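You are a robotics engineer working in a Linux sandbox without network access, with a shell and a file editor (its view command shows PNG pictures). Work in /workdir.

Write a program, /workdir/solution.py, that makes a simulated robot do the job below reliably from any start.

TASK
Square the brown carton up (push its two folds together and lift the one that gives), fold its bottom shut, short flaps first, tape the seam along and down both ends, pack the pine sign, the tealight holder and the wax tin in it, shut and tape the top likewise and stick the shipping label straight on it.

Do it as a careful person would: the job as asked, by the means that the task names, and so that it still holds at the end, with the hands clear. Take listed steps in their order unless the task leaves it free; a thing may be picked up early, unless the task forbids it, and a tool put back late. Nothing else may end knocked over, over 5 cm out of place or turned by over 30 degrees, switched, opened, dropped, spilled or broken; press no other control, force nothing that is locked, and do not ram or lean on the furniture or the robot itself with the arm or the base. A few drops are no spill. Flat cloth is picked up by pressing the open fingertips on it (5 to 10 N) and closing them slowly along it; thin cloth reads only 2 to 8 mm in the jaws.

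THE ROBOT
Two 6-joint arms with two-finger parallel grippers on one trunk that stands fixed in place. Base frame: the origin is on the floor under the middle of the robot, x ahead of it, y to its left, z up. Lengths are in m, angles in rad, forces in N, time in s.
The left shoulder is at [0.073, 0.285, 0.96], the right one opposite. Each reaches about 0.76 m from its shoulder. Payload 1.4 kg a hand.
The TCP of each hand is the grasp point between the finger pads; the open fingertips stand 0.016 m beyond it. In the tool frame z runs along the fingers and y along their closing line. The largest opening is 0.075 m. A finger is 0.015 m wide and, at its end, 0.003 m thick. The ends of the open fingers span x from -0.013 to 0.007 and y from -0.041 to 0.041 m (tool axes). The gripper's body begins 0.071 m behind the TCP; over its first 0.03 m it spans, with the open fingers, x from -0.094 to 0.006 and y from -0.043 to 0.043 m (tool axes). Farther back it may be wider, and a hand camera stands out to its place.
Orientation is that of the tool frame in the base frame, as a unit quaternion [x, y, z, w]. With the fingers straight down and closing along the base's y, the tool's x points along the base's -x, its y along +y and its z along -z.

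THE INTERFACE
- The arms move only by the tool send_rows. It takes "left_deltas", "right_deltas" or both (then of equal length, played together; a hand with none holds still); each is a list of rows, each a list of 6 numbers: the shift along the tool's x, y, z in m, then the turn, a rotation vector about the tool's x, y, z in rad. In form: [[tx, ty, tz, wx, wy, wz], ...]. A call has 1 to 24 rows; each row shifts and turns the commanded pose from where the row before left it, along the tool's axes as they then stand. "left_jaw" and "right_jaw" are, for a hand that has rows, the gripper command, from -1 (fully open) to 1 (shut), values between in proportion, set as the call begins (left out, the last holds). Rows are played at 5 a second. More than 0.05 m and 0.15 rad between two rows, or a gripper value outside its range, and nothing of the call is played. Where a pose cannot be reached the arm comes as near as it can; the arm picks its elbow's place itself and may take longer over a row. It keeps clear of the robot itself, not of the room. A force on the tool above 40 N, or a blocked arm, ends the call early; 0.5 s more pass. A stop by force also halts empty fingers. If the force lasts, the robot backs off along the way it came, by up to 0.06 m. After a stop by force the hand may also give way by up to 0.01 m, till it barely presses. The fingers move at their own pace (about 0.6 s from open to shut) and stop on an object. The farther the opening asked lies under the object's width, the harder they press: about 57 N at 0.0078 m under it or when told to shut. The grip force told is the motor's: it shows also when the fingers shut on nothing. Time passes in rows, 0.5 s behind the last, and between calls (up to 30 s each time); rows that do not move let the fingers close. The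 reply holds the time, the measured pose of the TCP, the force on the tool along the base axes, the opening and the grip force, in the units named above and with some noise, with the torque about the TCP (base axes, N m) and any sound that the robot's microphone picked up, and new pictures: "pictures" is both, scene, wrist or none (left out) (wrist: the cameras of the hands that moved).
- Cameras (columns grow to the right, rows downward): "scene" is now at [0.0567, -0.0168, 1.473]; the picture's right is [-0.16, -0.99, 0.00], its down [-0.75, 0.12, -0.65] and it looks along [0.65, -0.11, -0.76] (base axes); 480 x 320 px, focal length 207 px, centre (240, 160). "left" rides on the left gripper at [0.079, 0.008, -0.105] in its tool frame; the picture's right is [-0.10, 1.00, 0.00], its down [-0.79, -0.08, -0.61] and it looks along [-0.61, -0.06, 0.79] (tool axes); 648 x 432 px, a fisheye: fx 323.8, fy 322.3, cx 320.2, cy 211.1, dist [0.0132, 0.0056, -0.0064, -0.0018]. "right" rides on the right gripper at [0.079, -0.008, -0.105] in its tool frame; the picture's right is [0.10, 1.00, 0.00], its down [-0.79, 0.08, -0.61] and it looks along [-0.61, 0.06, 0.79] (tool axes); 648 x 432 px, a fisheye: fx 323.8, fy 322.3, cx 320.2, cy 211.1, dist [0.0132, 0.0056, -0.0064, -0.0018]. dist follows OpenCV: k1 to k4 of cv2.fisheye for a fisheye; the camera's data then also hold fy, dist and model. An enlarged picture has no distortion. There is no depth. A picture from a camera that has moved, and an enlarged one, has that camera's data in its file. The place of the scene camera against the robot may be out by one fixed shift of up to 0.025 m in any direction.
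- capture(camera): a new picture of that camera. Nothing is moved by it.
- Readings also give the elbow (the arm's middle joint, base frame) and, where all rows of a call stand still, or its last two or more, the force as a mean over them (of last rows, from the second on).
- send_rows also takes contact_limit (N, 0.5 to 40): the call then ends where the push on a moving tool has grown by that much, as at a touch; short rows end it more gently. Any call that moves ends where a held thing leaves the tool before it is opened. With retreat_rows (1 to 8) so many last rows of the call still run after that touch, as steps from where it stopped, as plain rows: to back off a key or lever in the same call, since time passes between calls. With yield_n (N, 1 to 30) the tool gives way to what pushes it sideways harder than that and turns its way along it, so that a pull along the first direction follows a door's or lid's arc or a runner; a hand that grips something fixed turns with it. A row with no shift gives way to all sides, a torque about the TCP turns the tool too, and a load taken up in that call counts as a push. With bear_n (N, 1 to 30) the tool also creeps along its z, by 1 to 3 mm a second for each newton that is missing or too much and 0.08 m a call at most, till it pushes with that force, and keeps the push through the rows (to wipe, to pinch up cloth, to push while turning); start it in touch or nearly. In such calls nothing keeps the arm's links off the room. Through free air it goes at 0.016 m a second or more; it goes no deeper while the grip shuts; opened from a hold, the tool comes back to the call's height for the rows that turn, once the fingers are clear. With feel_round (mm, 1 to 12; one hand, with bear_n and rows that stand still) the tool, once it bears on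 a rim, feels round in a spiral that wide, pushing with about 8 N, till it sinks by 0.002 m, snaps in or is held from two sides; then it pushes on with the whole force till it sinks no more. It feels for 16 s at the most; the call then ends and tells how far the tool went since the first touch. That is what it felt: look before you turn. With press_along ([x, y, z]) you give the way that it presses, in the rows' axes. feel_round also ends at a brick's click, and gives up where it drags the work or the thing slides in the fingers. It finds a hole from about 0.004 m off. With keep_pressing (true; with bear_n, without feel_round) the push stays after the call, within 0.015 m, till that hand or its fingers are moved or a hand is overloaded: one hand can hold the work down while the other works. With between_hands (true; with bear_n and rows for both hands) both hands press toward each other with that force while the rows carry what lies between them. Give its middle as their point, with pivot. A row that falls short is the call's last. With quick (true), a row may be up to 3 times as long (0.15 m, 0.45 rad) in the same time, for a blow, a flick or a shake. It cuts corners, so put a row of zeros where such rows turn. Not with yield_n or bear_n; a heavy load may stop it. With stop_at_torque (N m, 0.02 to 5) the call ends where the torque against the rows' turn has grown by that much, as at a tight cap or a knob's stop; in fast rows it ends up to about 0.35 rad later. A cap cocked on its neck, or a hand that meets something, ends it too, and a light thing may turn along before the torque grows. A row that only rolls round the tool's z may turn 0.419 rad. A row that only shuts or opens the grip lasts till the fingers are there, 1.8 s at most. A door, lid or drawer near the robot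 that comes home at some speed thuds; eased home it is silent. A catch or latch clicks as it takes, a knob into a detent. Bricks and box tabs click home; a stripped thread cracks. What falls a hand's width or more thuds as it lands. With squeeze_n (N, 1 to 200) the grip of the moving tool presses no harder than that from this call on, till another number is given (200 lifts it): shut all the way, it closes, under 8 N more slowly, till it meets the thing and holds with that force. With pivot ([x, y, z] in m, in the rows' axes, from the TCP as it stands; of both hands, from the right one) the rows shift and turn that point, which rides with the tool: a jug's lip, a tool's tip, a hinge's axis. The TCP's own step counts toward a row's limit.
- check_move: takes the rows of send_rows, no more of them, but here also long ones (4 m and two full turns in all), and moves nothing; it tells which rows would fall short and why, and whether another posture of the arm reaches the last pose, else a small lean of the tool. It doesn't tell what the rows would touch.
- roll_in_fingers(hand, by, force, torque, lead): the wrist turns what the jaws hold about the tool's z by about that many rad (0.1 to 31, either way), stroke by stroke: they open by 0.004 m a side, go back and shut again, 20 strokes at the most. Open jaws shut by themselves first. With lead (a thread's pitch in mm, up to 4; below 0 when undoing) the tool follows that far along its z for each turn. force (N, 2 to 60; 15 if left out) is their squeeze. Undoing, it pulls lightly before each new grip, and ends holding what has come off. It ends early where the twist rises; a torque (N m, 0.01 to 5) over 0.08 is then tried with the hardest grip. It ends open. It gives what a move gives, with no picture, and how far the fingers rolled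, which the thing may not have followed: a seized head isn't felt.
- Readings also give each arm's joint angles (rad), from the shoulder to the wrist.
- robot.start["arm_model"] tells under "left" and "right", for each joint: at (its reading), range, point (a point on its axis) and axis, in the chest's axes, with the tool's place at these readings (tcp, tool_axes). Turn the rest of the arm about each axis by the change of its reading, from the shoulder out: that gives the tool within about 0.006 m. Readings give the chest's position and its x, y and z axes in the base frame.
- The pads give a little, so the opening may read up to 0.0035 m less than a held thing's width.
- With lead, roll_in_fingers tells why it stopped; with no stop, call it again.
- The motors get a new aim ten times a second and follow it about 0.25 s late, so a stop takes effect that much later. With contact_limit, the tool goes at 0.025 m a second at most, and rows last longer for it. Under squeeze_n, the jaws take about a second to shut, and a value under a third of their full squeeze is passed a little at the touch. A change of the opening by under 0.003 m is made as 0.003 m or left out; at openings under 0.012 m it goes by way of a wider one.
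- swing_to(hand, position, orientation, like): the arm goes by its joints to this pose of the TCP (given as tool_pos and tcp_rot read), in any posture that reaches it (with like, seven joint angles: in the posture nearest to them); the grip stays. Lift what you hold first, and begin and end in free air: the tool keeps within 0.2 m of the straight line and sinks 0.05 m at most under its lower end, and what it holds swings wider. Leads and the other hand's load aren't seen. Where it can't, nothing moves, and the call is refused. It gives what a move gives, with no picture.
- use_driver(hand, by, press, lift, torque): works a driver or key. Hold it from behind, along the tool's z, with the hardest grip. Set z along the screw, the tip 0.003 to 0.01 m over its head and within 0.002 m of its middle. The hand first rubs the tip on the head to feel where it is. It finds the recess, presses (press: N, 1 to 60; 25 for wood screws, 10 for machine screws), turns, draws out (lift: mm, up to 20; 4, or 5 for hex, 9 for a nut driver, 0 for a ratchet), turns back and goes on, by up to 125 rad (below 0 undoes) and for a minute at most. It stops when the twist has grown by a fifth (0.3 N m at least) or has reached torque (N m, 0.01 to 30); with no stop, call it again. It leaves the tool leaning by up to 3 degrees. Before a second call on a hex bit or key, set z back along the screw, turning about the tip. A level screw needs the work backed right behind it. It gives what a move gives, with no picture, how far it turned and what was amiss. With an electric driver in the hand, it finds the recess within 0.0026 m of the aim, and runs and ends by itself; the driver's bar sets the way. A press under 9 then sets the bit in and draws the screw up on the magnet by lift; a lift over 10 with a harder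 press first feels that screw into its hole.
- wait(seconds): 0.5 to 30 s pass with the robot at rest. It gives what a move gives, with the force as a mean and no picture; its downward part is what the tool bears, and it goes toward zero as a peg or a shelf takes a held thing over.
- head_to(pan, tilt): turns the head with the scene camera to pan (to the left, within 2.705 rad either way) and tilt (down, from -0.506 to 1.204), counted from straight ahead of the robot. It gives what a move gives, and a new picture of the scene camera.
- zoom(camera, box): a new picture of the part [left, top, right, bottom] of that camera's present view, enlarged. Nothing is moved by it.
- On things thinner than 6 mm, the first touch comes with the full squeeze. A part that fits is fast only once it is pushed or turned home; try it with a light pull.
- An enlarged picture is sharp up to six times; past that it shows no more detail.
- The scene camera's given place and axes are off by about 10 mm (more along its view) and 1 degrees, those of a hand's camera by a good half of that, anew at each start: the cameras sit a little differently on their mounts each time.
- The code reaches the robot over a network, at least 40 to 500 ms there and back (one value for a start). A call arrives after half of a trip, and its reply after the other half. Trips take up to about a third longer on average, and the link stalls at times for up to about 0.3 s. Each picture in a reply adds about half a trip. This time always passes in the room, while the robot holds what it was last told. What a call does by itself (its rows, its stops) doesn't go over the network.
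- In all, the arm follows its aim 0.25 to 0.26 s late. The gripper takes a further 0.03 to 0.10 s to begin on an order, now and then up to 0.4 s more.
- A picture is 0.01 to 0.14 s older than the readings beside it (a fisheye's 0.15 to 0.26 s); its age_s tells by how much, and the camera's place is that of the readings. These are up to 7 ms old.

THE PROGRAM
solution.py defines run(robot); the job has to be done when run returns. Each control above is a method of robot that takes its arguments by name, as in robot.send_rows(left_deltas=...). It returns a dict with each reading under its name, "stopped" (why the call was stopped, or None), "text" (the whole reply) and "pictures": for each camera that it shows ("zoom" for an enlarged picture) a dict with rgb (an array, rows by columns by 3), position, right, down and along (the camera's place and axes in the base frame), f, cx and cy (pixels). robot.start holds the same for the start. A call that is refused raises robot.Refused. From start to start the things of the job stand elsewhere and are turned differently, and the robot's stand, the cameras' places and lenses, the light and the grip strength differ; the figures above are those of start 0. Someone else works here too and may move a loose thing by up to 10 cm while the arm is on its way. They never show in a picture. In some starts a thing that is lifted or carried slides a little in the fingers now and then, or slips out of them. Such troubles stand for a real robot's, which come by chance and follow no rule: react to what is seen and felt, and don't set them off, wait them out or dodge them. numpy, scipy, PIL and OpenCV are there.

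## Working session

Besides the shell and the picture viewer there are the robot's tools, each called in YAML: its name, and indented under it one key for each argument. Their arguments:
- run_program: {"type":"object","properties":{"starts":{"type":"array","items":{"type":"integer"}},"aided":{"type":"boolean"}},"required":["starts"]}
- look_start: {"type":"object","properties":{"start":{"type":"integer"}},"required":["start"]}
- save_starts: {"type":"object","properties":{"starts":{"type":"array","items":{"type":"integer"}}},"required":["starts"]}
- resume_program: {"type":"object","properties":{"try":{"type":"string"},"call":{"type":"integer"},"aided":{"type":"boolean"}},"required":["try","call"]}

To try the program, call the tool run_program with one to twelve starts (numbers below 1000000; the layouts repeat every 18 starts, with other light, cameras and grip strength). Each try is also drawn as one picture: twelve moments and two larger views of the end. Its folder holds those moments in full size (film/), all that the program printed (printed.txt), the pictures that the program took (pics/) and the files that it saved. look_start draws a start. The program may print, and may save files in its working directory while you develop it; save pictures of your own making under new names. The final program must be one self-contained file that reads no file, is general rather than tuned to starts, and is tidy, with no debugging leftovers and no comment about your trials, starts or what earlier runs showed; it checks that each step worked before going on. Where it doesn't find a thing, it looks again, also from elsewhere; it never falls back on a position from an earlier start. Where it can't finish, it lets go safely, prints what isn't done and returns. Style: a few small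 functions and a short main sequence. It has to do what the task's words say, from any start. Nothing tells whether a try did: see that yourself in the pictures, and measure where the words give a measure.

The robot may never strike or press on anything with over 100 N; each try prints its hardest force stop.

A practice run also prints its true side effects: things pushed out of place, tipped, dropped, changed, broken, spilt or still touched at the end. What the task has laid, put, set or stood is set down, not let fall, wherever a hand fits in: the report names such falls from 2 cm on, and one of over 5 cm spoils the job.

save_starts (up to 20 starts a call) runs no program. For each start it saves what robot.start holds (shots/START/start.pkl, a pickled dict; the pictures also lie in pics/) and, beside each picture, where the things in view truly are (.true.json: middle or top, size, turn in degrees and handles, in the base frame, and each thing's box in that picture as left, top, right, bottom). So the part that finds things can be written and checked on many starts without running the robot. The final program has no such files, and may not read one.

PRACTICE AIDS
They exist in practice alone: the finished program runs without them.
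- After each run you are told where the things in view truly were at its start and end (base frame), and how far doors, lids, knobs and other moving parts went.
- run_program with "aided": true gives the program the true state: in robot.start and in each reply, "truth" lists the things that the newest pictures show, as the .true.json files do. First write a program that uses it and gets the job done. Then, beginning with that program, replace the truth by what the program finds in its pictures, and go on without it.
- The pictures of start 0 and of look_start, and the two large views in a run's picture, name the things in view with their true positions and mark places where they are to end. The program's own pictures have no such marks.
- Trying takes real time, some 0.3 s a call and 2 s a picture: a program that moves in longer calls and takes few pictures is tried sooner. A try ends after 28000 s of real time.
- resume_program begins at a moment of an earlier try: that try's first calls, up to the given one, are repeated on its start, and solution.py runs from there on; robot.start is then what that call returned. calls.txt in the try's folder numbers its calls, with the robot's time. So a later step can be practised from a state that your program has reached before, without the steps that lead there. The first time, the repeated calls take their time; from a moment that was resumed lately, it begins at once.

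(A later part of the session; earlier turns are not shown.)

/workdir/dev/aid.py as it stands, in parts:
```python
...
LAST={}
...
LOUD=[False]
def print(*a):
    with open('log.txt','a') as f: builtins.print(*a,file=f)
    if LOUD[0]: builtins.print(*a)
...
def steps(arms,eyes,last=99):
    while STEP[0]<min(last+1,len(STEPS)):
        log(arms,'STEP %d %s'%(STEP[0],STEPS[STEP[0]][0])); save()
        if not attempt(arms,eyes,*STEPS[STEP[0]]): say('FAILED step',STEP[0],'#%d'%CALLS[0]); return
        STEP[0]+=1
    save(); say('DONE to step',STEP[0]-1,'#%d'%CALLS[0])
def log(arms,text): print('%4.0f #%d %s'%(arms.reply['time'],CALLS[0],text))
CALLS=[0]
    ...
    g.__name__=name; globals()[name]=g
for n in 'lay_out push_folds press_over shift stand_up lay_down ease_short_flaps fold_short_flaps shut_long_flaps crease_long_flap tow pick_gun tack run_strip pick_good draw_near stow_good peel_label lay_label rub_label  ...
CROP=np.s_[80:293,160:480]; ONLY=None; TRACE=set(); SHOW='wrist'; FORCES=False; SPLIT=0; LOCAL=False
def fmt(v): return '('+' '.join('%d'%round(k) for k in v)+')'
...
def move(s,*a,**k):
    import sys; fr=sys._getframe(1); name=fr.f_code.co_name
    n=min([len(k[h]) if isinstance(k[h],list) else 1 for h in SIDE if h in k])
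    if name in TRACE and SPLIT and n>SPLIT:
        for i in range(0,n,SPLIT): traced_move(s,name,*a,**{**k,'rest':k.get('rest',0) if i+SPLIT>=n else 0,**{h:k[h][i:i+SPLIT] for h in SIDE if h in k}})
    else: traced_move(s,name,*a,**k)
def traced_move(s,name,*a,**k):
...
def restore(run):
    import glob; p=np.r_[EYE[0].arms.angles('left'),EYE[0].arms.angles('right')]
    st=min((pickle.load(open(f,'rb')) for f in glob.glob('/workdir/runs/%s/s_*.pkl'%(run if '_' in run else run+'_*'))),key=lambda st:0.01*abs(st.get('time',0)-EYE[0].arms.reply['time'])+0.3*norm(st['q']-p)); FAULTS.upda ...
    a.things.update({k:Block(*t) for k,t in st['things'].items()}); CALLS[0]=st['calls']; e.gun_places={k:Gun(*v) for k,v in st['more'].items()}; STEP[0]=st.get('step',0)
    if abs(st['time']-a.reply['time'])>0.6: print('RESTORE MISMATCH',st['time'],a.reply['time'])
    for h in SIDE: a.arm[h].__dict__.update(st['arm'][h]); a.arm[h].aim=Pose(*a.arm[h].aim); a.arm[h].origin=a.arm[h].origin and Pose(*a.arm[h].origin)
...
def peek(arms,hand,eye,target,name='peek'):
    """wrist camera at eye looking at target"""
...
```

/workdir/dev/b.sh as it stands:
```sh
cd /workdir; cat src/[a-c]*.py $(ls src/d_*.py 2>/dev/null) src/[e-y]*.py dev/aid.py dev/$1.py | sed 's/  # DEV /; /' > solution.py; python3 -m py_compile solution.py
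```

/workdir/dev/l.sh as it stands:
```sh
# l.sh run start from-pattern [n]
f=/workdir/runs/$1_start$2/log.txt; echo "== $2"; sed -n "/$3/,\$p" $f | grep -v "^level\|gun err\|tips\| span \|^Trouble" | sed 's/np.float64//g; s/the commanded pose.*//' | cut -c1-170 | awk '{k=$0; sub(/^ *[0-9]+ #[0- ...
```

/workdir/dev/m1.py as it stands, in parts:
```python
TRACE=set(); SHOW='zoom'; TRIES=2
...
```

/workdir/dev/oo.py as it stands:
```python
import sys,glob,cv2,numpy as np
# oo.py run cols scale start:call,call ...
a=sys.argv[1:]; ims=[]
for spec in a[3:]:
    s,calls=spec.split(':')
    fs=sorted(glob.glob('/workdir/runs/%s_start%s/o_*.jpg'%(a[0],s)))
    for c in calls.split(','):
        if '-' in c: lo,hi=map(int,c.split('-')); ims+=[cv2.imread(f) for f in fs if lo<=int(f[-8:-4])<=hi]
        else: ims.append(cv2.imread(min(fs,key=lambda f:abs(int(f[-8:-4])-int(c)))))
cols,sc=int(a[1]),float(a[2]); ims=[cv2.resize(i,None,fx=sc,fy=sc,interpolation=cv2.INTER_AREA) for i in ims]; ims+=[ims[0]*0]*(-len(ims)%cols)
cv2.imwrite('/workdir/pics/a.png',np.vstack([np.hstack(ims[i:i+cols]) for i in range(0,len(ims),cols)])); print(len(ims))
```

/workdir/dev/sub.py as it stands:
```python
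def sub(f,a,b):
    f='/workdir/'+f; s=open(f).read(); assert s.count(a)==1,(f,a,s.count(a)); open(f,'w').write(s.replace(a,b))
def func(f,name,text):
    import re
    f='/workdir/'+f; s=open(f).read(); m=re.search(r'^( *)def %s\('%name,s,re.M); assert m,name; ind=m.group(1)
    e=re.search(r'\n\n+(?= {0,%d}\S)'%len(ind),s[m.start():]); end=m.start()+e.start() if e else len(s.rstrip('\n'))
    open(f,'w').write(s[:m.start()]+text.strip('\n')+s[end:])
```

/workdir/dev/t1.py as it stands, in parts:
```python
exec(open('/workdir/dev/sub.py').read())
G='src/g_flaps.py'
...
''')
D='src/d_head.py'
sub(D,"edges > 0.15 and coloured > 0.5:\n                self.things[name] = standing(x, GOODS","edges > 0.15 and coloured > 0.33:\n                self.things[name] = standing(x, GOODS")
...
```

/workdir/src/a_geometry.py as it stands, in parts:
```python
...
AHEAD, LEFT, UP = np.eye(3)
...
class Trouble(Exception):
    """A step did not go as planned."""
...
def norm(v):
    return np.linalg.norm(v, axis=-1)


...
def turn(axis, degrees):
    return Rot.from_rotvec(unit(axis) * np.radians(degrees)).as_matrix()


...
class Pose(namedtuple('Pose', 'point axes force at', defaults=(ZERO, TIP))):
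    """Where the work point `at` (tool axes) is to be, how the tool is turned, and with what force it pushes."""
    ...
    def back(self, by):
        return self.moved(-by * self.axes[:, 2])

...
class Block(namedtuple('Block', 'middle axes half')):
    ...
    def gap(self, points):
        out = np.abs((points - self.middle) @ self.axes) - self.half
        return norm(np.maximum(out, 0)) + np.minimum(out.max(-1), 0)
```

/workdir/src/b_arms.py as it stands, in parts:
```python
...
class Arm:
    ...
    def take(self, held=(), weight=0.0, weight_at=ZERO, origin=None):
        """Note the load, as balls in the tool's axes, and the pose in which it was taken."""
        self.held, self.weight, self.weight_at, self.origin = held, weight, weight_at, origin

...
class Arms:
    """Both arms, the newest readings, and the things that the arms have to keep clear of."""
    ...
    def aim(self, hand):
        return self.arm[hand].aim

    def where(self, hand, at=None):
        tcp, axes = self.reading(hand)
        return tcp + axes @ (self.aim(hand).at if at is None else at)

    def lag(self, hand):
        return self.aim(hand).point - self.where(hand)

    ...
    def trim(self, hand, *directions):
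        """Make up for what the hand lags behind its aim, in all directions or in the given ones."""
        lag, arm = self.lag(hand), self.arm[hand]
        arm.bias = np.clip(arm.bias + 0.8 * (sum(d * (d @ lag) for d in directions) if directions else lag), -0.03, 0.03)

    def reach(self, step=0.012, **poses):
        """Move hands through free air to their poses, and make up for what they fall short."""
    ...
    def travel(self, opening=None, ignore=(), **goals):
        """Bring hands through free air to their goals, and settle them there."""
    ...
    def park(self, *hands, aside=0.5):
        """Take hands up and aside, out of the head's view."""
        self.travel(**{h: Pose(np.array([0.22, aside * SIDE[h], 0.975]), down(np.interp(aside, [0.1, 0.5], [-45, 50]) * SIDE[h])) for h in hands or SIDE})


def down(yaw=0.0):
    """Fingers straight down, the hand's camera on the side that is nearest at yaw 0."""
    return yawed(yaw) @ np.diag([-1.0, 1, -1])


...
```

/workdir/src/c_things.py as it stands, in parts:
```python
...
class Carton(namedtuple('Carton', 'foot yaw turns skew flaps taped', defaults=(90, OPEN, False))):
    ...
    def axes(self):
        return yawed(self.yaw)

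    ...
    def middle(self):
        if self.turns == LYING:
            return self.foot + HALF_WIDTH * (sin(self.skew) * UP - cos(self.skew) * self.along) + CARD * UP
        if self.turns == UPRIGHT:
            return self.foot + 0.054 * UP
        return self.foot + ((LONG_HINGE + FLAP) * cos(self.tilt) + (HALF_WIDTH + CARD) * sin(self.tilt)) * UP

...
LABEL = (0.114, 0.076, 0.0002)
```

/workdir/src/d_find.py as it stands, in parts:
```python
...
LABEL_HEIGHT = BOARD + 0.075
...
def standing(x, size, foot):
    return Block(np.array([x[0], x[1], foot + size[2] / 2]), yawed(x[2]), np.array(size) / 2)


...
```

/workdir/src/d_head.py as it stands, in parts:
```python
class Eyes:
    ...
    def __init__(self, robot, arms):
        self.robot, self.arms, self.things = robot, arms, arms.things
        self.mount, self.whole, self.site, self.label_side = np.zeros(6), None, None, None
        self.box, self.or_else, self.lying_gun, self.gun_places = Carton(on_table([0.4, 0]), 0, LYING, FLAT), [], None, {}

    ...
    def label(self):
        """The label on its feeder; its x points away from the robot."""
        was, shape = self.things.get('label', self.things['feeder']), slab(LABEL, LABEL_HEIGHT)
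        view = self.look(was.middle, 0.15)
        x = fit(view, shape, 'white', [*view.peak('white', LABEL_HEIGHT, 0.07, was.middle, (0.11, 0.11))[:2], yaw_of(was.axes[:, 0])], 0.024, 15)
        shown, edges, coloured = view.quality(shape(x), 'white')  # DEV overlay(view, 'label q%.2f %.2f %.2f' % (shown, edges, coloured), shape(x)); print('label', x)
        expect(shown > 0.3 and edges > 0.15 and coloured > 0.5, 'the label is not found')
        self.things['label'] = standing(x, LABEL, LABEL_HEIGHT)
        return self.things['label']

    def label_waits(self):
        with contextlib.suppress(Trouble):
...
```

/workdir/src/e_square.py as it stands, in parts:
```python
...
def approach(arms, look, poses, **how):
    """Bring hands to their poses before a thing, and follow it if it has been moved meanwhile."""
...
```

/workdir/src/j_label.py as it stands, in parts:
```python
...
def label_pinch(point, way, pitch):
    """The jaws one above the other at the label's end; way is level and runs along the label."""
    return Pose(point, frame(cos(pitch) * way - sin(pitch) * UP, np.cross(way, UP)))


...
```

```bash
cd /workdir && cat src/j_label.py; sh dev/l.sh 173 11 "STEP 15" 30; sh dev/l.sh 173 17 "STEP 15" 30; python3 dev/oo.py 173 4 0.8 11:570-600 17:594-634
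```

```text
# ---------------------------------------------------------------- the label

BITE = 0.021


def label_pinch(point, way, pitch):
    """The jaws one above the other at the label's end; way is level and runs along the label."""
    return Pose(point, frame(cos(pitch) * way - sin(pitch) * UP, np.cross(way, UP)))


def label_place(box, side):
    """On one of the long flaps, beside the seam."""
    return box.top + 0.03 * side * box.across


def laying(box, side, angle, lift=0.0):
    """The left hand, with the label's free end at its place and the label rising from there by angle."""
    end = label_place(box, side) - LABEL[0] / 2 * box.along
    return label_pinch(end + (LABEL[0] - BITE) * (cos(angle) * box.along + sin(angle) * UP) + lift * UP, -box.along, 35)


def laying_side(arms, box):
    """The flap on which the left hand can lay the label, and the room that it has there."""
    def room(side):
        return min(0.015, arms.room(['carton'], 0.012, left=[laying(box, side, *how) for how in ((42, 0.035), (25, 0), (8, 0))]))

    side, = best(room, (-1, 1))
    return side, room(side)


def peel_label(arms, eyes):
    """Pinch the end that hangs over the feeder, and peel the label off backward and up."""
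    def pinch(label, ahead=0.0, up=0.0):
        return label_pinch(label.middle + label.axes @ [0.01 + ahead - LABEL[0] / 2, 0, up], label.axes[:, 0], pitch)

    pitch = np.interp(eyes.label().middle[0], [0.41, 0.48], [48, 36])
    label = approach(arms, eyes.label, lambda label: dict(left=pinch(label).back(0.05)), opening=0.04)
    arms.reach(left=pinch(label).back(0.03))
    arms.move(step=0.008, rest=1, left=pinch(label))
    arms.move(step=0.006, rest=3, opening=0, left=pinch(label, 0.008, 0.012))
    arms.move(step=0.008, left=pinch(label, -0.02, 0.04))
    arms.move(step=0.015, left=pinch(label, -0.04, 0.15))
    arms.arm['left'].take([(k * 0.025, -0.025, 0.07, 0.035) for k in (-1, 1)])


def lay_label(arms, eyes, side):
    """Line the hanging label up with the carton, touch down with its free end and lay it down from there."""
    held = box = approach(arms, eyes.carton_place, lambda box: dict(left=laying(box, side, 42, 0.04)))
    for _ in range(4):
        arms.move(step=0.01, rest=3, left=laying(held, side, 42, 0.025))
        end, yaw = eyes.held_label(*arms.reading('left'))
        off, askew = label_place(box, side) - LABEL[0] / 2 * box.along - end, wrap(box.yaw - 90 - yaw)  # DEV log(arms, 'off %s askew %.1f' % (off, askew))
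        if norm(off[:2]) < 0.006 and abs(askew) < 1.5:
            break
        turned = held._replace(yaw=held.yaw + askew)
        held = turned._replace(foot=held.foot + (off + laying(held, side, 90).point - laying(turned, side, 90).point) * [1, 1, 0])
    arms.arm['left'].take()
    arms.move(step=0.006, rest=1, left=laying(held, side, 42, 0.022 + off[2]))
    held = held._replace(foot=held.foot + box.along * (box.along @ (box.foot - held.foot)))
    arms.move(step=0.006, rest=2, left=[laying(held, side, angle) for angle in (30, 18, 8)])


def release_label(arms, box, side):
    """Hold the label down with the right fingers while the left ones let go."""
    def finger(*how):
        return on_seam('right', box, -0.035, 0.03 * side, *how)

    pinch = arms.aim('left')
    arms.travel(right=finger(0, 0.025), opening=0)
    arms.move(step=0.008, rest=1, right=[finger(), finger(8)])
    arms.grip(left=0.012)
    arms.move(step=0.006, left=[pinch.moved(0.03 * box.along + 0.003 * UP), pinch.moved(0.06 * box.along + 0.03 * UP)])
    arms.move(step=0.012, right=[finger(), finger(0, 0.03)])


def put_label(arms, eyes):
    """Turn the carton so that the label can be laid, and bring the label from its feeder, unless it is in the hand already."""
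    if eyes.label_waits():
        if laying_side(arms, eyes.carton())[1] < 0.012:
            slide(arms, eyes, eyes.site, -8)
            arms.park()
        peel_label(arms, eyes)
    eyes.label_side = laying_side(arms, eyes.box)[0]
    lay_label(arms, eyes, eyes.label_side)
    release_label(arms, eyes.box, eyes.label_side)


def rub_label(arms, eyes):
    """Stroke the label on while the left hand holds the carton, and see that it is straight."""
    def finger(along, *how):
        return on_seam('right', box, along, 0.03 * eyes.label_side, *how)

    def holder(*how):
        return on_seam('left', box, 0.085, -0.02 * eyes.label_side, *how)

    box = eyes.carton()
    arms.travel(left=holder(0, 0.03), right=finger(-0.04, 0, 0.03), opening=0)
    arms.move(step=0.008, rest=1, left=[holder(), holder(13)])
    for opening in (0, 0.048, 0.024):
        arms.move(opening=opening, right=finger(-0.04, 0, 0.02))
        box = eyes.carton()
        arms.reach(right=finger(0.05, 0, 0.014))
        arms.move(step=0.008, rest=1, right=[finger(0.05), finger(0.05, 7)])
        arms.move(step=0.015, rest=1, right=finger(-0.058, 7))
        arms.move(step=0.012, right=[finger(-0.055), finger(-0.05, 0, 0.02)])
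    arms.withdraw(*SIDE)
    arms.park()
    expect(abs(eyes.stuck_label(label_place(eyes.carton(), eyes.label_side))) < 8, 'the label is not straight')
== 11
1083 #564 STEP 15 laying the label on
label [0.541 0.426 4.195]
1083 #566 > peel_label
label [0.541 0.426 4.421]
label [0.541 0.426 4.192]
label [0.541 0.426 4.484]
1099 #577 > lay_label
1106 #581 BOX 3 (0.397 0.028) y-29 a90[90 90 90 90] TRUE 3 (0.398 0.030) y-29 a89[90 90 94 97]
held label [   0.398    0.087 -104.777    0.944    2.052   31.99    12.269] {'name': 'shipping label', 'centre': [0.551, 0.422, 0.83], 'size': [0.076, 0.114, 0.0], 'yaw':
#583 T put_label>lay_label>held_label: the label is not seen in the hand
1108 #584 > let_go
     #585 REACH left [0.386 0.075 0.961] [-0.3  0.8  1.   1.6 -0.9  0.4] [-0.09]
     #587 REACH left [0.411 0.108 0.974] [-0.2  0.8  1.   1.6 -0.9  0.4] [-0.08]
label [ 0.551  0.422 -7.087]
1118 #595 > peel_label
label [ 0.551  0.422 -6.942]
label [ 0.552  0.422 -7.04 ]
label [0.567 0.406 5.403]
#599 T put_label>peel_label>approach>label: the label is not found
FAILED step 15 #600
== 17
1219 #578 STEP 15 laying the label on
label [ 0.463  0.369 -1.008]
1219 #581 > shift
{'left': (38, 70, -90), 'right': (38, 85, 90)} [0.012, -0.001]
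1228 #585 BOX 3 (0.386 -0.000) y-30 a90[90 90 90 90] TRUE 3 (0.387 -0.005) y-30 a90[91 91 95 96]
1239 #591 BOX 3 (0.386 0.002) y-9 a90[90 90 90 90] TRUE 3 (0.386 -0.002) y-9 a90[91 90 94 96]
1245 #592 > peel_label
label [ 0.464  0.369 -0.718]
label [ 0.464  0.37  -0.684]
label [ 0.464  0.37  -1.016]
1260 #601 > lay_label
1265 #604 BOX 3 (0.386 0.002) y-9 a90[90 90 90 90] TRUE 3 (0.386 -0.002) y-9 a90[91 90 94 96]
held label [  0.376   0.044 -89.33    0.948  -0.082  35.559  18.698] {'name': 'shipping label', 'centre': [0.479, 0.367, 0.83], 'size': [0.076, 0.114, 0.0], 'yaw': -84.0,
#606 T put_label>lay_label>held_label: the label is not seen in the hand
1267 #607 > let_go
     #609 REACH right [ 0.218 -0.502  1.031] [-0.9  0.1  1.4  1.6  0.  -0.1] [-0.05]
label [0.479 0.373 6.694]
1277 #618 > peel_label
label [0.48  0.373 6.523]
label [0.479 0.372 6.386]
label [0.491 0.374 4.159]
1300 #629 > lay_label
1300 #630 BOX 3 (0.386 0.002) y-9 a90[90 90 90 90] TRUE 3 (0.386 -0.002) y-9 a90[91 90 94 96]
1305 #632 BOX 3 (0.396 -0.032) y2 a90[90 90 90 90] TRUE 3 (0.386 -0.210) y14 a90[90 90 94 96] Q 0.81 0.01 0.33
1305 #633 BOX 3 (0.398 -0.094) y2 a90[90 90 90 90] TRUE 3 (0.386 -0.210) y14 a90[90 90 94 96] Q 0.77 0.06 0.52
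#633 T put_label>lay_label>approach>carton_place>carton>find_carton: the carton is not found
FAILED step 15 #634
32
```

View /workdir/pics/a.png

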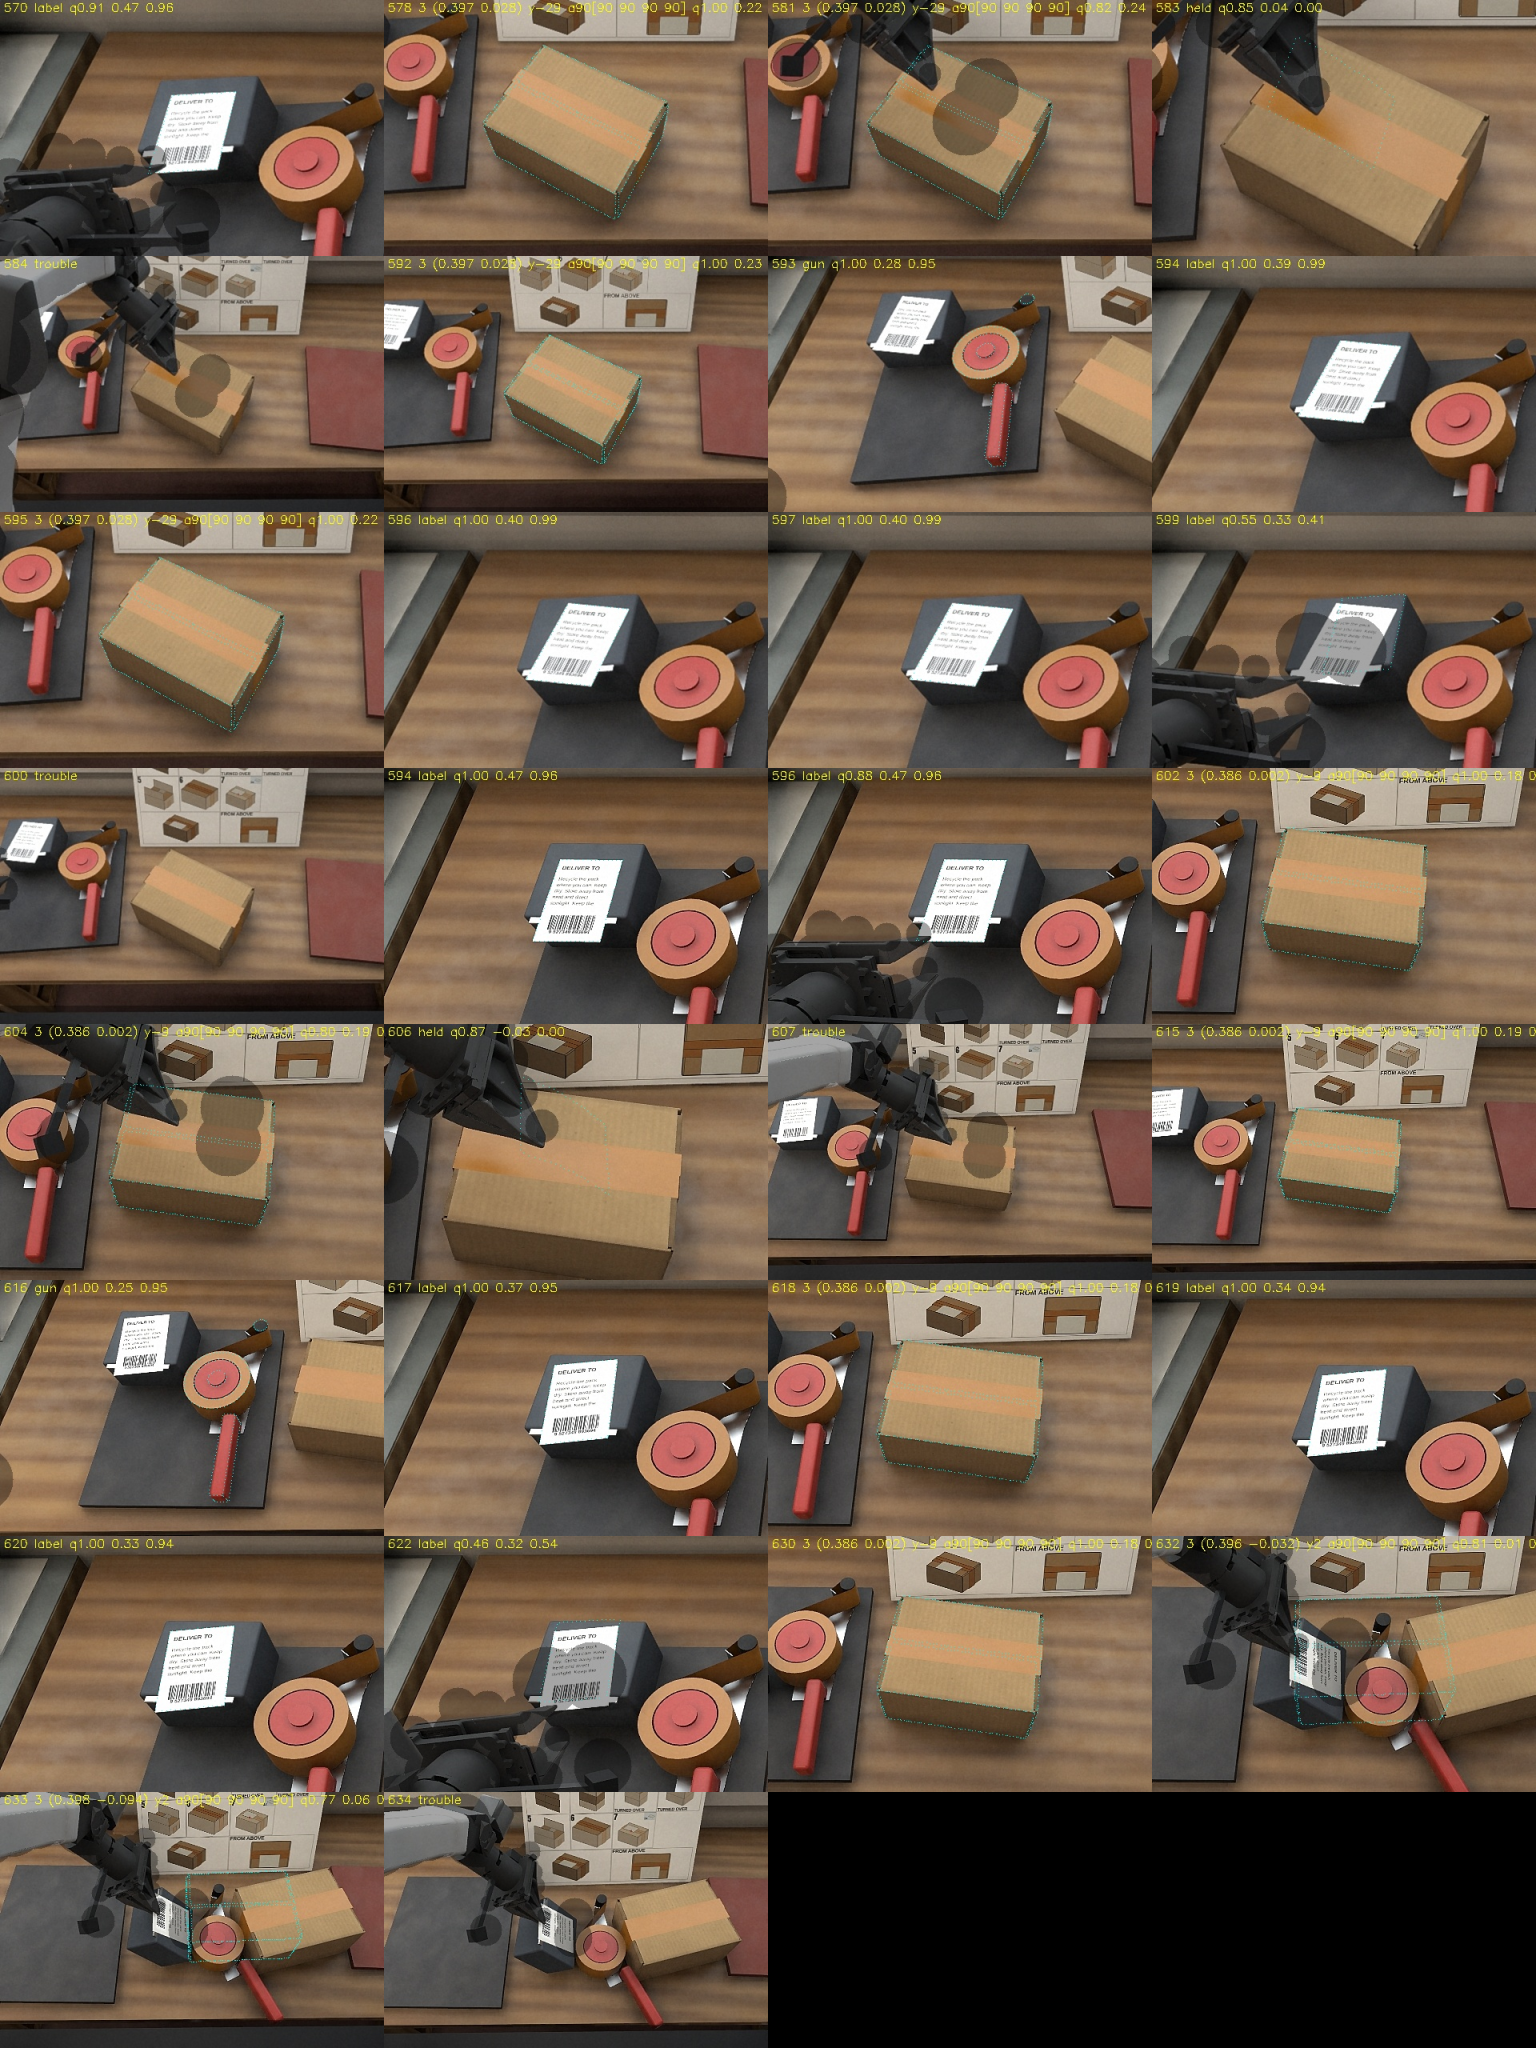

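```bash
cd /workdir && cat > dev/m3.py <<'E'
TRIES=3; TRACE=set(); SHOW='wrist'; FORCES=True; SPLIT=0; LOCAL=True; LOUD=[1]
def snap(arms,eyes,tag,label):
    r=arms.robot.capture(camera='left'); im=cv2.resize(r['pictures']['left']['rgb'][110:290,190:460],(480,320),interpolation=cv2.INTER_CUBIC); im=(255*(im/255)**0.7).astype(np.uint8)
    t={t['name']:t for t in LAST['truth'] or []}.get('shipping label',{})
    cv2.putText(im,'%d %s'%(CALLS[0],tag),(4,14),0,0.5,(255,255,0),1); cv2.imwrite('o_%04d.jpg'%CALLS[0],im[...,::-1])
    print(tag,'lag',fmt(1000*arms.lag('left')),'tip',fmt(1000*(arms.where('left')-label.middle)@label.axes+[57,0,0]),'gap',arms.gap('left'),t.get('centre'),t.get('yaw'))
def main(arms,eyes):
    restore('173')
    def pinch(label, ahead=0.0, up=0.0):
        return label_pinch(label.middle + label.axes @ [0.01 + ahead - LABEL[0] / 2, 0, up], label.axes[:, 0], pitch)
    pitch = np.interp(eyes.label().middle[0], [0.41, 0.48], [48, 36]); label=eyes.label()
    peek(arms,'left',label.middle+label.axes@[-0.1,0.16,0.01],label.middle+label.axes@[-0.03,0,0.02]); arms.park('left')
    label = approach(arms, eyes.label, lambda label: dict(left=pinch(label).back(0.05)), opening=0.04)
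    arms.reach(left=pinch(label).back(0.03)); snap(arms,eyes,'back',label)
    arms.move(step=0.008, rest=1, left=pinch(label)); snap(arms,eyes,'in',label)
    for k in (1,2,3,4):
        arms.move(step=0.006, rest=1, opening=0.04-0.01*k, left=pinch(label, 0.002*k, 0.003*k)); snap(arms,eyes,'close %d'%k,label)
    arms.move(step=0.008, left=pinch(label, -0.02, 0.04)); snap(arms,eyes,'peel',label)
E
sh dev/b.sh m3
```

```text
(no output)
```

resume_program:
  try: "173_start11"
  call: 566
  aided: true

```text
start 11: the program ran to its end; ended at 1118 s after 27 calls; force stops 0; side effects: order label is still touched; picture: runs/174_start11/film.png
truly, at the start (base frame, m): pine sign middle [0.487, -0.344, 0.764], turned -94.0 degrees; brown carton inside top [0.356, 0.029, 0.818], turned -97.0 degrees; tealight holder middle [0.362, -0.38, 0.775], turned -100.0 degrees; wax tin middle [0.373, -0.283, 0.769], turned -96.0 degrees; shipping label middle [0.54, 0.426, 0.83], turned -86.0 degrees; brown carton left bottom flap middle [0.319, 0.064, 0.748], turned to 0.0 degrees (shut 90.0, open 0.0); brown carton front bottom flap middle [0.312, 0.035, 0.742], turned to 0.0 degrees (shut 90.0, open 0.0); brown carton left wall middle [0.404, 0.054, 0.748], turned to 2.0 degrees (shut 90.0, open 0.0); brown carton left top flap middle [0.488, 0.044, 0.748], turned to 0.0 degrees (shut 90.0, open 0.0); brown carton front top flap middle [0.488, 0.013, 0.742], turned to 0.0 degrees (shut 90.0, open 0.0); red work board middle [0.418, -0.336, 0.747], turned -96.0 degrees; red tape gun middle [0.479, 0.281, 0.784], turned 4.0 degrees; brown carton back bottom flap middle [0.294, -0.114, 0.751], turned to 0.0 degrees (shut 90.0, open 0.0); brown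 carton back wall middle [0.382, -0.125, 0.751], turned to 178.0 degrees (shut 90.0, open 0.0); brown carton right bottom flap middle [0.294, -0.145, 0.744], turned to -0.0 degrees (shut 90.0, open 0.0); black work board middle [0.481, 0.349, 0.747], turned -86.0 degrees
truly, at the end (base frame, m): brown carton middle [0.465, -0.006, 0.792], turned -119.0 degrees; shipping label middle [0.515, 0.419, 0.847], turned -85.0 degrees; label feeder middle [0.566, 0.428, 0.792], turned -86.0 degrees; black work board middle [0.481, 0.349, 0.747], turned -86.0 degrees; red tape gun middle [0.475, 0.282, 0.784], turned 5.0 degrees; red work board middle [0.418, -0.336, 0.747], turned -96.0 degrees
truly, parts that move: brown carton left bottom flap turns from 90 (shut) to 0 (open) degrees: 0 at the start, -44 to 172 on the way, 89.7 at the end; brown carton front bottom flap turns from 90 (shut) to 0 (open) degrees: 0 at the start, -0.7 to 90.6 on the way, 90 at the end; brown carton left wall turns from 90 (shut) to 0 (open) degrees: 2 at the start, 2 to 135 on the way, 88.9 at the end; brown carton left top flap turns from 90 (shut) to 0 (open) degrees: 0 at the start, -69.4 to 171.5 on the way, 94.2 at the end; brown carton front top flap turns from 90 (shut) to 0 (open) degrees: 0 at the start, -2.5 to 90.7 on the way, 90.5 at the end; brown carton back bottom flap turns from 90 (shut) to 0 (open) degrees: 0 at the start, -11.1 to 90.6 on the way, 90 at the end; brown carton back wall turns from 90 (shut) to 0 (open) degrees: 178 at the start, 45 to 178 on the way, 91.1 at the end; brown carton right bottom flap turns from 90 (shut) to 0 (open) degrees: -0 at the start, -43.9 to 172 on the way, 89.7 at the end
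RESTORE MISMATCH 1082.6 1083.2
label [0.541 0.426 4.198]
label [0.541 0.426 4.37 ]
label [0.541 0.426 4.372]
label [0.541 0.426 4.427]
back lag (-7 -3 -6) tip (-7 3 24) gap 0.04 [0.54, 0.426, 0.83] -86.0
in lag (4 2 3) tip (5 -2 -3) gap 0.04 [0.54, 0.426, 0.83] -86.0
close 1 lag (5 2 3) tip (7 -1 0) gap 0.0301 [0.54, 0.426, 0.83] -86.0
close 2 lag (4 0 4) tip (10 0 2) gap 0.02 [0.54, 0.426, 0.83] -86.0
close 3 lag (4 2 7) tip (11 -2 2) gap 0.0099 [0.54, 0.426, 0.83] -86.0
close 4 lag (-3 -1 -11) tip (21 1 23) gap 0.0 [0.549, 0.43, 0.843] -85.0
peel lag (3 5 7) tip (-13 -4 33) gap 0.0 [0.515, 0.42, 0.847] -85.0
```

```bash
cd /workdir && python3 dev/oo.py 174 3 1.05 11:568-600
```

```text
12
```

View /workdir/pics/a.png

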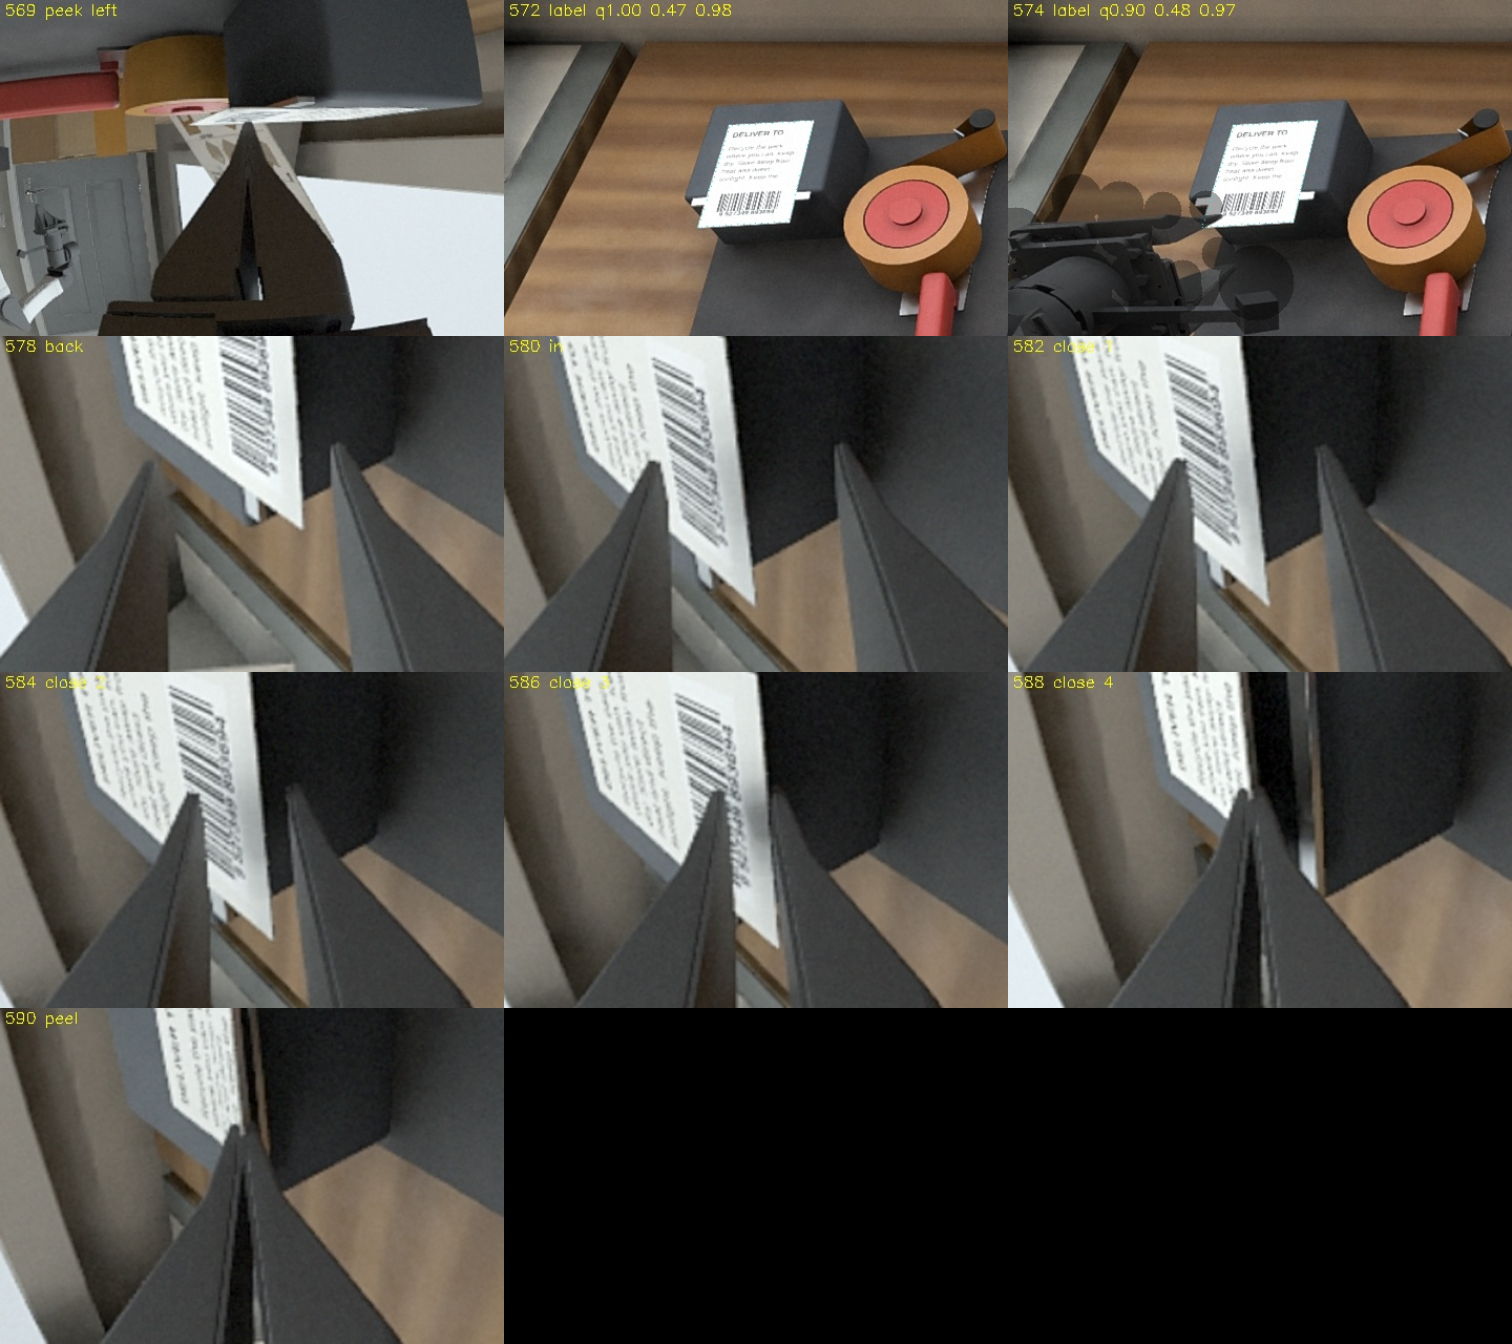

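```bash
cd /workdir && python3 - <<'E'
exec(open('/workdir/dev/sub.py').read())
func('src/j_label.py','peel_label','''def draw_label(arms, eyes, by):
    """Draw a label that has been pushed onto its feeder back out, with the fingertips on it."""
    def finger(ahead, height, force=0.0):
        point = label.middle + label.axes @ [ahead - 0.015, 0, height]
        return Pose(point, label.axes @ turn(LEFT, -np.interp(label.middle[0], [0.45, 0.62], [10, 35])) @ down(), -force * UP)

    label = eyes.label()
    arms.travel(left=finger(0, 0.03), opening=0)
    arms.move(step=0.008, rest=1, left=[finger(0, 0), finger(0, 0, 4)])
    start = arms.where('left')
    for ahead in np.arange(0.006, 0.06, 0.004):
        arms.move(left=finger(-ahead, 0, 4))
        if (start - arms.where('left')) @ label.axes[:, 0] > by - 0.002:
            break
    arms.move(step=0.008, left=[finger(-by, 0), finger(-by, 0.03)])
    arms.park('left')


def peel_label(arms, eyes):
    """Pinch the end that hangs over the feeder, and peel the label off backward and up."""
    def pinch(label, ahead=0.0, up=0.0):
        return label_pinch(label.middle + label.axes @ [0.013 + ahead - LABEL[0] / 2, 0, up], label.axes[:, 0], pitch)

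    arms.arm['left'].take()
    pushed_in = (eyes.label().middle - eyes.fed_label.middle) @ eyes.fed_label.axes[:, 0]
    if 0.004 < pushed_in < 0.04:
        draw_label(arms, eyes, pushed_in)
    pitch = np.interp(eyes.label().middle[0], [0.41, 0.48], [48, 36])
    label = approach(arms, eyes.label, lambda label: dict(left=pinch(label).back(0.05)), opening=0.04)
    arms.move(step=0.008, rest=1, left=pinch(label).back(0.025))
    arms.trim('left')
    arms.move(step=0.006, rest=2, left=pinch(label))
    for _ in range(4):
        if norm(arms.lag('left') @ label.axes[:, ::2]) < 0.0035:
            break
        arms.trim('left', 0.7 * label.axes[:, 0], 0.7 * UP)
        arms.move(rest=2, left=pinch(label))
    arms.grip(left=0.013)
    arms.grip(left=0)  # DEV log(arms, 'pinched %s gap %s' % (fmt(1000 * arms.lag('left')), arms.gap('left')))
    if arms.gap('left') > 0.001:
        arms.grip(left=0.03)
        raise Trouble('more than the label is between the fingers')
    arms.move(step=0.008, left=[pinch(label, 0, 0.012), pinch(label, -0.022, 0.04)])
    arms.move(step=0.015, left=pinch(label, -0.04, 0.15))
    arms.arm['left'].take([(k * 0.025, -0.025, 0.07, 0.035) for k in (-1, 1)])
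''')
sub('src/d_head.py','''        self.things['label'] = standing(x, LABEL, LABEL_HEIGHT)
        return self.things['label']
''','''        self.things['label'] = standing(x, LABEL, LABEL_HEIGHT)
        self.fed_label = self.fed_label or self.things['label']
        return self.things['label']
''')
sub('src/d_head.py','''self.mount, self.whole, self.site, self.label_side = np.zeros(6), None, None, None''','''self.mount, self.whole, self.site, self.fed_label, self.label_side = np.zeros(6), None, None, None, None''')
sub('dev/aid.py','peel_label lay','draw_label peel_label lay')
E
cat > dev/m3.py <<'E'
TRIES=3; TRACE={'peel_label','draw_label'}; SHOW='wrist'; FORCES=False; SPLIT=0; LOCAL=False; LOUD=[1]; CROP=np.s_[110:290,190:460]
_gr=Arms.grip
def grip(s,**k):
    traced_move(s,'peel_label',rest=4,opening=k,**{h:s.aim(h) for h in k})
Arms.grip=grip
def main(arms,eyes):
    restore('173')
    if CALLS[0]==618:
        l=eyes.label(); eyes.fed_label=l._replace(middle=l.middle-0.0155*AHEAD,axes=np.eye(3))
    steps(arms,eyes,15)
E
sh dev/b.sh m3
```

```text
(no output)
```

resume_program:
  try: "173_start17"
  call: 618
  aided: true

```text
start 17: the program ran to its end; ended at 1457 s after 161 calls; force stops 0; side effects: none; picture: runs/175_start17/film.png
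truly, at the start (base frame, m): pine sign middle [0.493, -0.445, 0.764], turned -91.0 degrees; brown carton inside top [0.297, 0.006, 0.818], turned -79.0 degrees; tealight holder middle [0.371, -0.49, 0.775], turned -97.0 degrees; wax tin middle [0.376, -0.392, 0.769], turned -93.0 degrees; shipping label middle [0.464, 0.365, 0.83], turned -91.0 degrees; brown carton left bottom flap middle [0.252, 0.028, 0.748], turned to 0.0 degrees (shut 90.0, open 0.0); brown carton front bottom flap middle [0.254, -0.002, 0.742], turned to 0.0 degrees (shut 90.0, open 0.0); brown carton left wall middle [0.335, 0.045, 0.748], turned to 2.0 degrees (shut 90.0, open 0.0); brown carton back bottom flap middle [0.283, -0.149, 0.751], turned to 0.0 degrees (shut 90.0, open 0.0); brown carton back wall middle [0.37, -0.132, 0.751], turned to 178.0 degrees (shut 90.0, open 0.0); brown carton left top flap middle [0.418, 0.061, 0.748], turned to 0.0 degrees (shut 90.0, open 0.0); brown carton front top flap middle [0.428, 0.032, 0.742], turned to 0.0 degrees (shut 90.0, open 0.0); brown carton back top flap middle [0.457, -0.115, 0.751], turned to 0.0 degrees (shut 90.0, open 0.0); red work board middle [0.424, -0.442, 0.747], turned -93.0 degrees; red tape gun middle [0.39, 0.226, 0.784], turned -1.0 degrees; carton leaflet middle [0.636, -0.088, 0.873], turned -88.0 degrees
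truly, at the end (base frame, m): brown carton middle [0.462, -0.015, 0.792], turned -99.0 degrees; shipping label middle [0.48, 0.367, 0.83], turned -83.0 degrees; label feeder middle [0.492, 0.364, 0.792], turned -91.0 degrees; black work board middle [0.399, 0.294, 0.747], turned -91.0 degrees; red tape gun middle [0.388, 0.232, 0.784], turned 0.0 degrees; brown carton left wall middle [0.403, 0.103, 0.792], turned to 90.3 degrees (shut 90.0, open 0.0); brown carton left top flap middle [0.397, 0.065, 0.836], turned to 94.3 degrees (shut 90.0, open 0.0); red work board middle [0.424, -0.442, 0.747], turned -93.0 degrees; brown carton back top flap middle [0.348, 0.004, 0.843], turned to 90.6 degrees (shut 90.0, open 0.0); brown carton front top flap middle [0.424, -0.009, 0.843], turned to 90.5 degrees (shut 90.0, open 0.0); brown carton back wall middle [0.31, 0.01, 0.792], turned to 89.7 degrees (shut 90.0, open 0.0); brown carton right top flap middle [0.376, -0.071, 0.835], turned to 96.1 degrees (shut 90.0, open 0.0)
truly, parts that move: brown carton left bottom flap turns from 90 (shut) to 0 (open) degrees: 0 at the start, -44.2 to 172 on the way, 89.7 at the end; brown carton front bottom flap turns from 90 (shut) to 0 (open) degrees: 0 at the start, 0 to 90.8 on the way, 90 at the end; brown carton left wall turns from 90 (shut) to 0 (open) degrees: 2 at the start, 2 to 135 on the way, 90.3 at the end; brown carton back bottom flap turns from 90 (shut) to 0 (open) degrees: 0 at the start, -8.9 to 90.7 on the way, 90 at the end; brown carton back wall turns from 90 (shut) to 0 (open) degrees: 178 at the start, 45 to 178 on the way, 89.7 at the end; brown carton left top flap turns from 90 (shut) to 0 (open) degrees: 0 at the start, -69.3 to 172 on the way,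 94.3 at the end; brown carton front top flap turns from 90 (shut) to 0 (open) degrees: 0 at the start, -2.3 to 91.2 on the way, 90.5 at the end; brown carton back top flap turns from 90 (shut) to 0 (open) degrees: 0 at the start, -0.4 to 91.1 on the way, 90.6 at the end
4  .draw_ L(-27 -4 -5) T 3 (0.386 -0.002) y-9 a90[91 90 94 90]
1371 #706  .draw_ L(1 0 6) T 3 (0.386 -0.002) y-9 a90[91 90 94 90]
label [0.478 0.373 6.435]
label [0.479 0.372 6.306]
label [0.478 0.373 6.676]
1381 #713  .peel_ L(-4 -1 -3) T 3 (0.386 -0.002) y-9 a90[91 90 94 90]
1384 #715  .peel_ L(0 -1 -1) T 3 (0.386 -0.002) y-9 a90[91 90 94 90]
1386 #717  .peel_ L(0 -1 1) T 3 (0.386 -0.002) y-9 a90[91 90 94 90]
1389 #719  .peel_ L(0 0 0) T 3 (0.386 -0.002) y-9 a90[91 90 94 90]
1389 #719 pinched (0 0 0) gap 0.0068
1392 #721  .peel_ L(-5 -1 -6) T 3 (0.386 -0.002) y-9 a90[91 90 94 90]
Trouble laying the label on: more than the label is between the fingers
#721 T put_label>peel_label: more than the label is between the fingers
1392 #722 > let_go
     #724 REACH right [ 0.217 -0.5    1.03 ] [-0.9  0.1  1.5  1.6  0.  -0.1] [-0.06]
label [0.48  0.373 6.514]
1403 #733 > peel_label
label [0.48  0.372 6.368]
1403 #734 > draw_label
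label [0.48  0.372 6.543]
1413 #738  .draw_ L(1 0 -3) T 3 (0.386 -0.002) y-9 a90[91 90 94 90]
1415 #740  .draw_ L(-5 -1 -4) T 3 (0.386 -0.002) y-9 a90[91 90 94 90]
1416 #742  .draw_ L(-9 -2 -4) T 3 (0.386 -0.002) y-9 a90[91 90 94 90]
1418 #744  .draw_ L(-13 -2 -4) T 3 (0.386 -0.002) y-9 a90[91 90 94 90]
1419 #746  .draw_ L(-16 -3 -4) T 3 (0.386 -0.002) y-9 a90[91 90 94 90]
1421 #748  .draw_ L(-20 -3 -4) T 3 (0.386 -0.002) y-9 a90[91 90 94 90]
1422 #750  .draw_ L(-24 -3 -4) T 3 (0.386 -0.002) y-9 a90[91 90 94 90]
1424 #752  .draw_ L(-27 -4 -4) T 3 (0.386 -0.002) y-9 a90[91 90 94 90]
1425 #754  .draw_ L(-29 -4 -4) T 3 (0.386 -0.002) y-9 a90[91 90 94 90]
1426 #756  .draw_ L(-30 -4 -4) T 3 (0.386 -0.002) y-9 a90[91 90 94 90]
1428 #758  .draw_ L(-31 -4 -5) T 3 (0.386 -0.002) y-9 a90[91 90 94 90]
1429 #760  .draw_ L(-32 -4 -5) T 3 (0.386 -0.002) y-9 a90[91 90 94 90]
1432 #762  .draw_ L(1 2 12) T 3 (0.386 -0.002) y-9 a90[91 90 94 90]
label [0.48  0.373 6.523]
label [0.479 0.372 6.582]
label [0.479 0.373 6.388]
1442 #769  .peel_ L(-3 -3 -5) T 3 (0.386 -0.002) y-9 a90[91 90 94 90]
1445 #771  .peel_ L(-1 -1 -3) T 3 (0.386 -0.002) y-9 a90[91 90 94 90]
1448 #773  .peel_ L(0 -1 0) T 3 (0.386 -0.002) y-9 a90[91 90 94 90]
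1450 #775  .peel_ L(0 0 0) T 3 (0.386 -0.002) y-9 a90[91 90 94 90]
1450 #775 pinched (0 0 0) gap 0.0076
1453 #777  .peel_ L(-5 -2 -5) T 3 (0.386 -0.002) y-9 a90[91 90 94 90]
Trouble laying the label on: more than the label is between the fingers
#777 T put_label>peel_label: more than the label is between the fingers
FAILED step 15 #778
```

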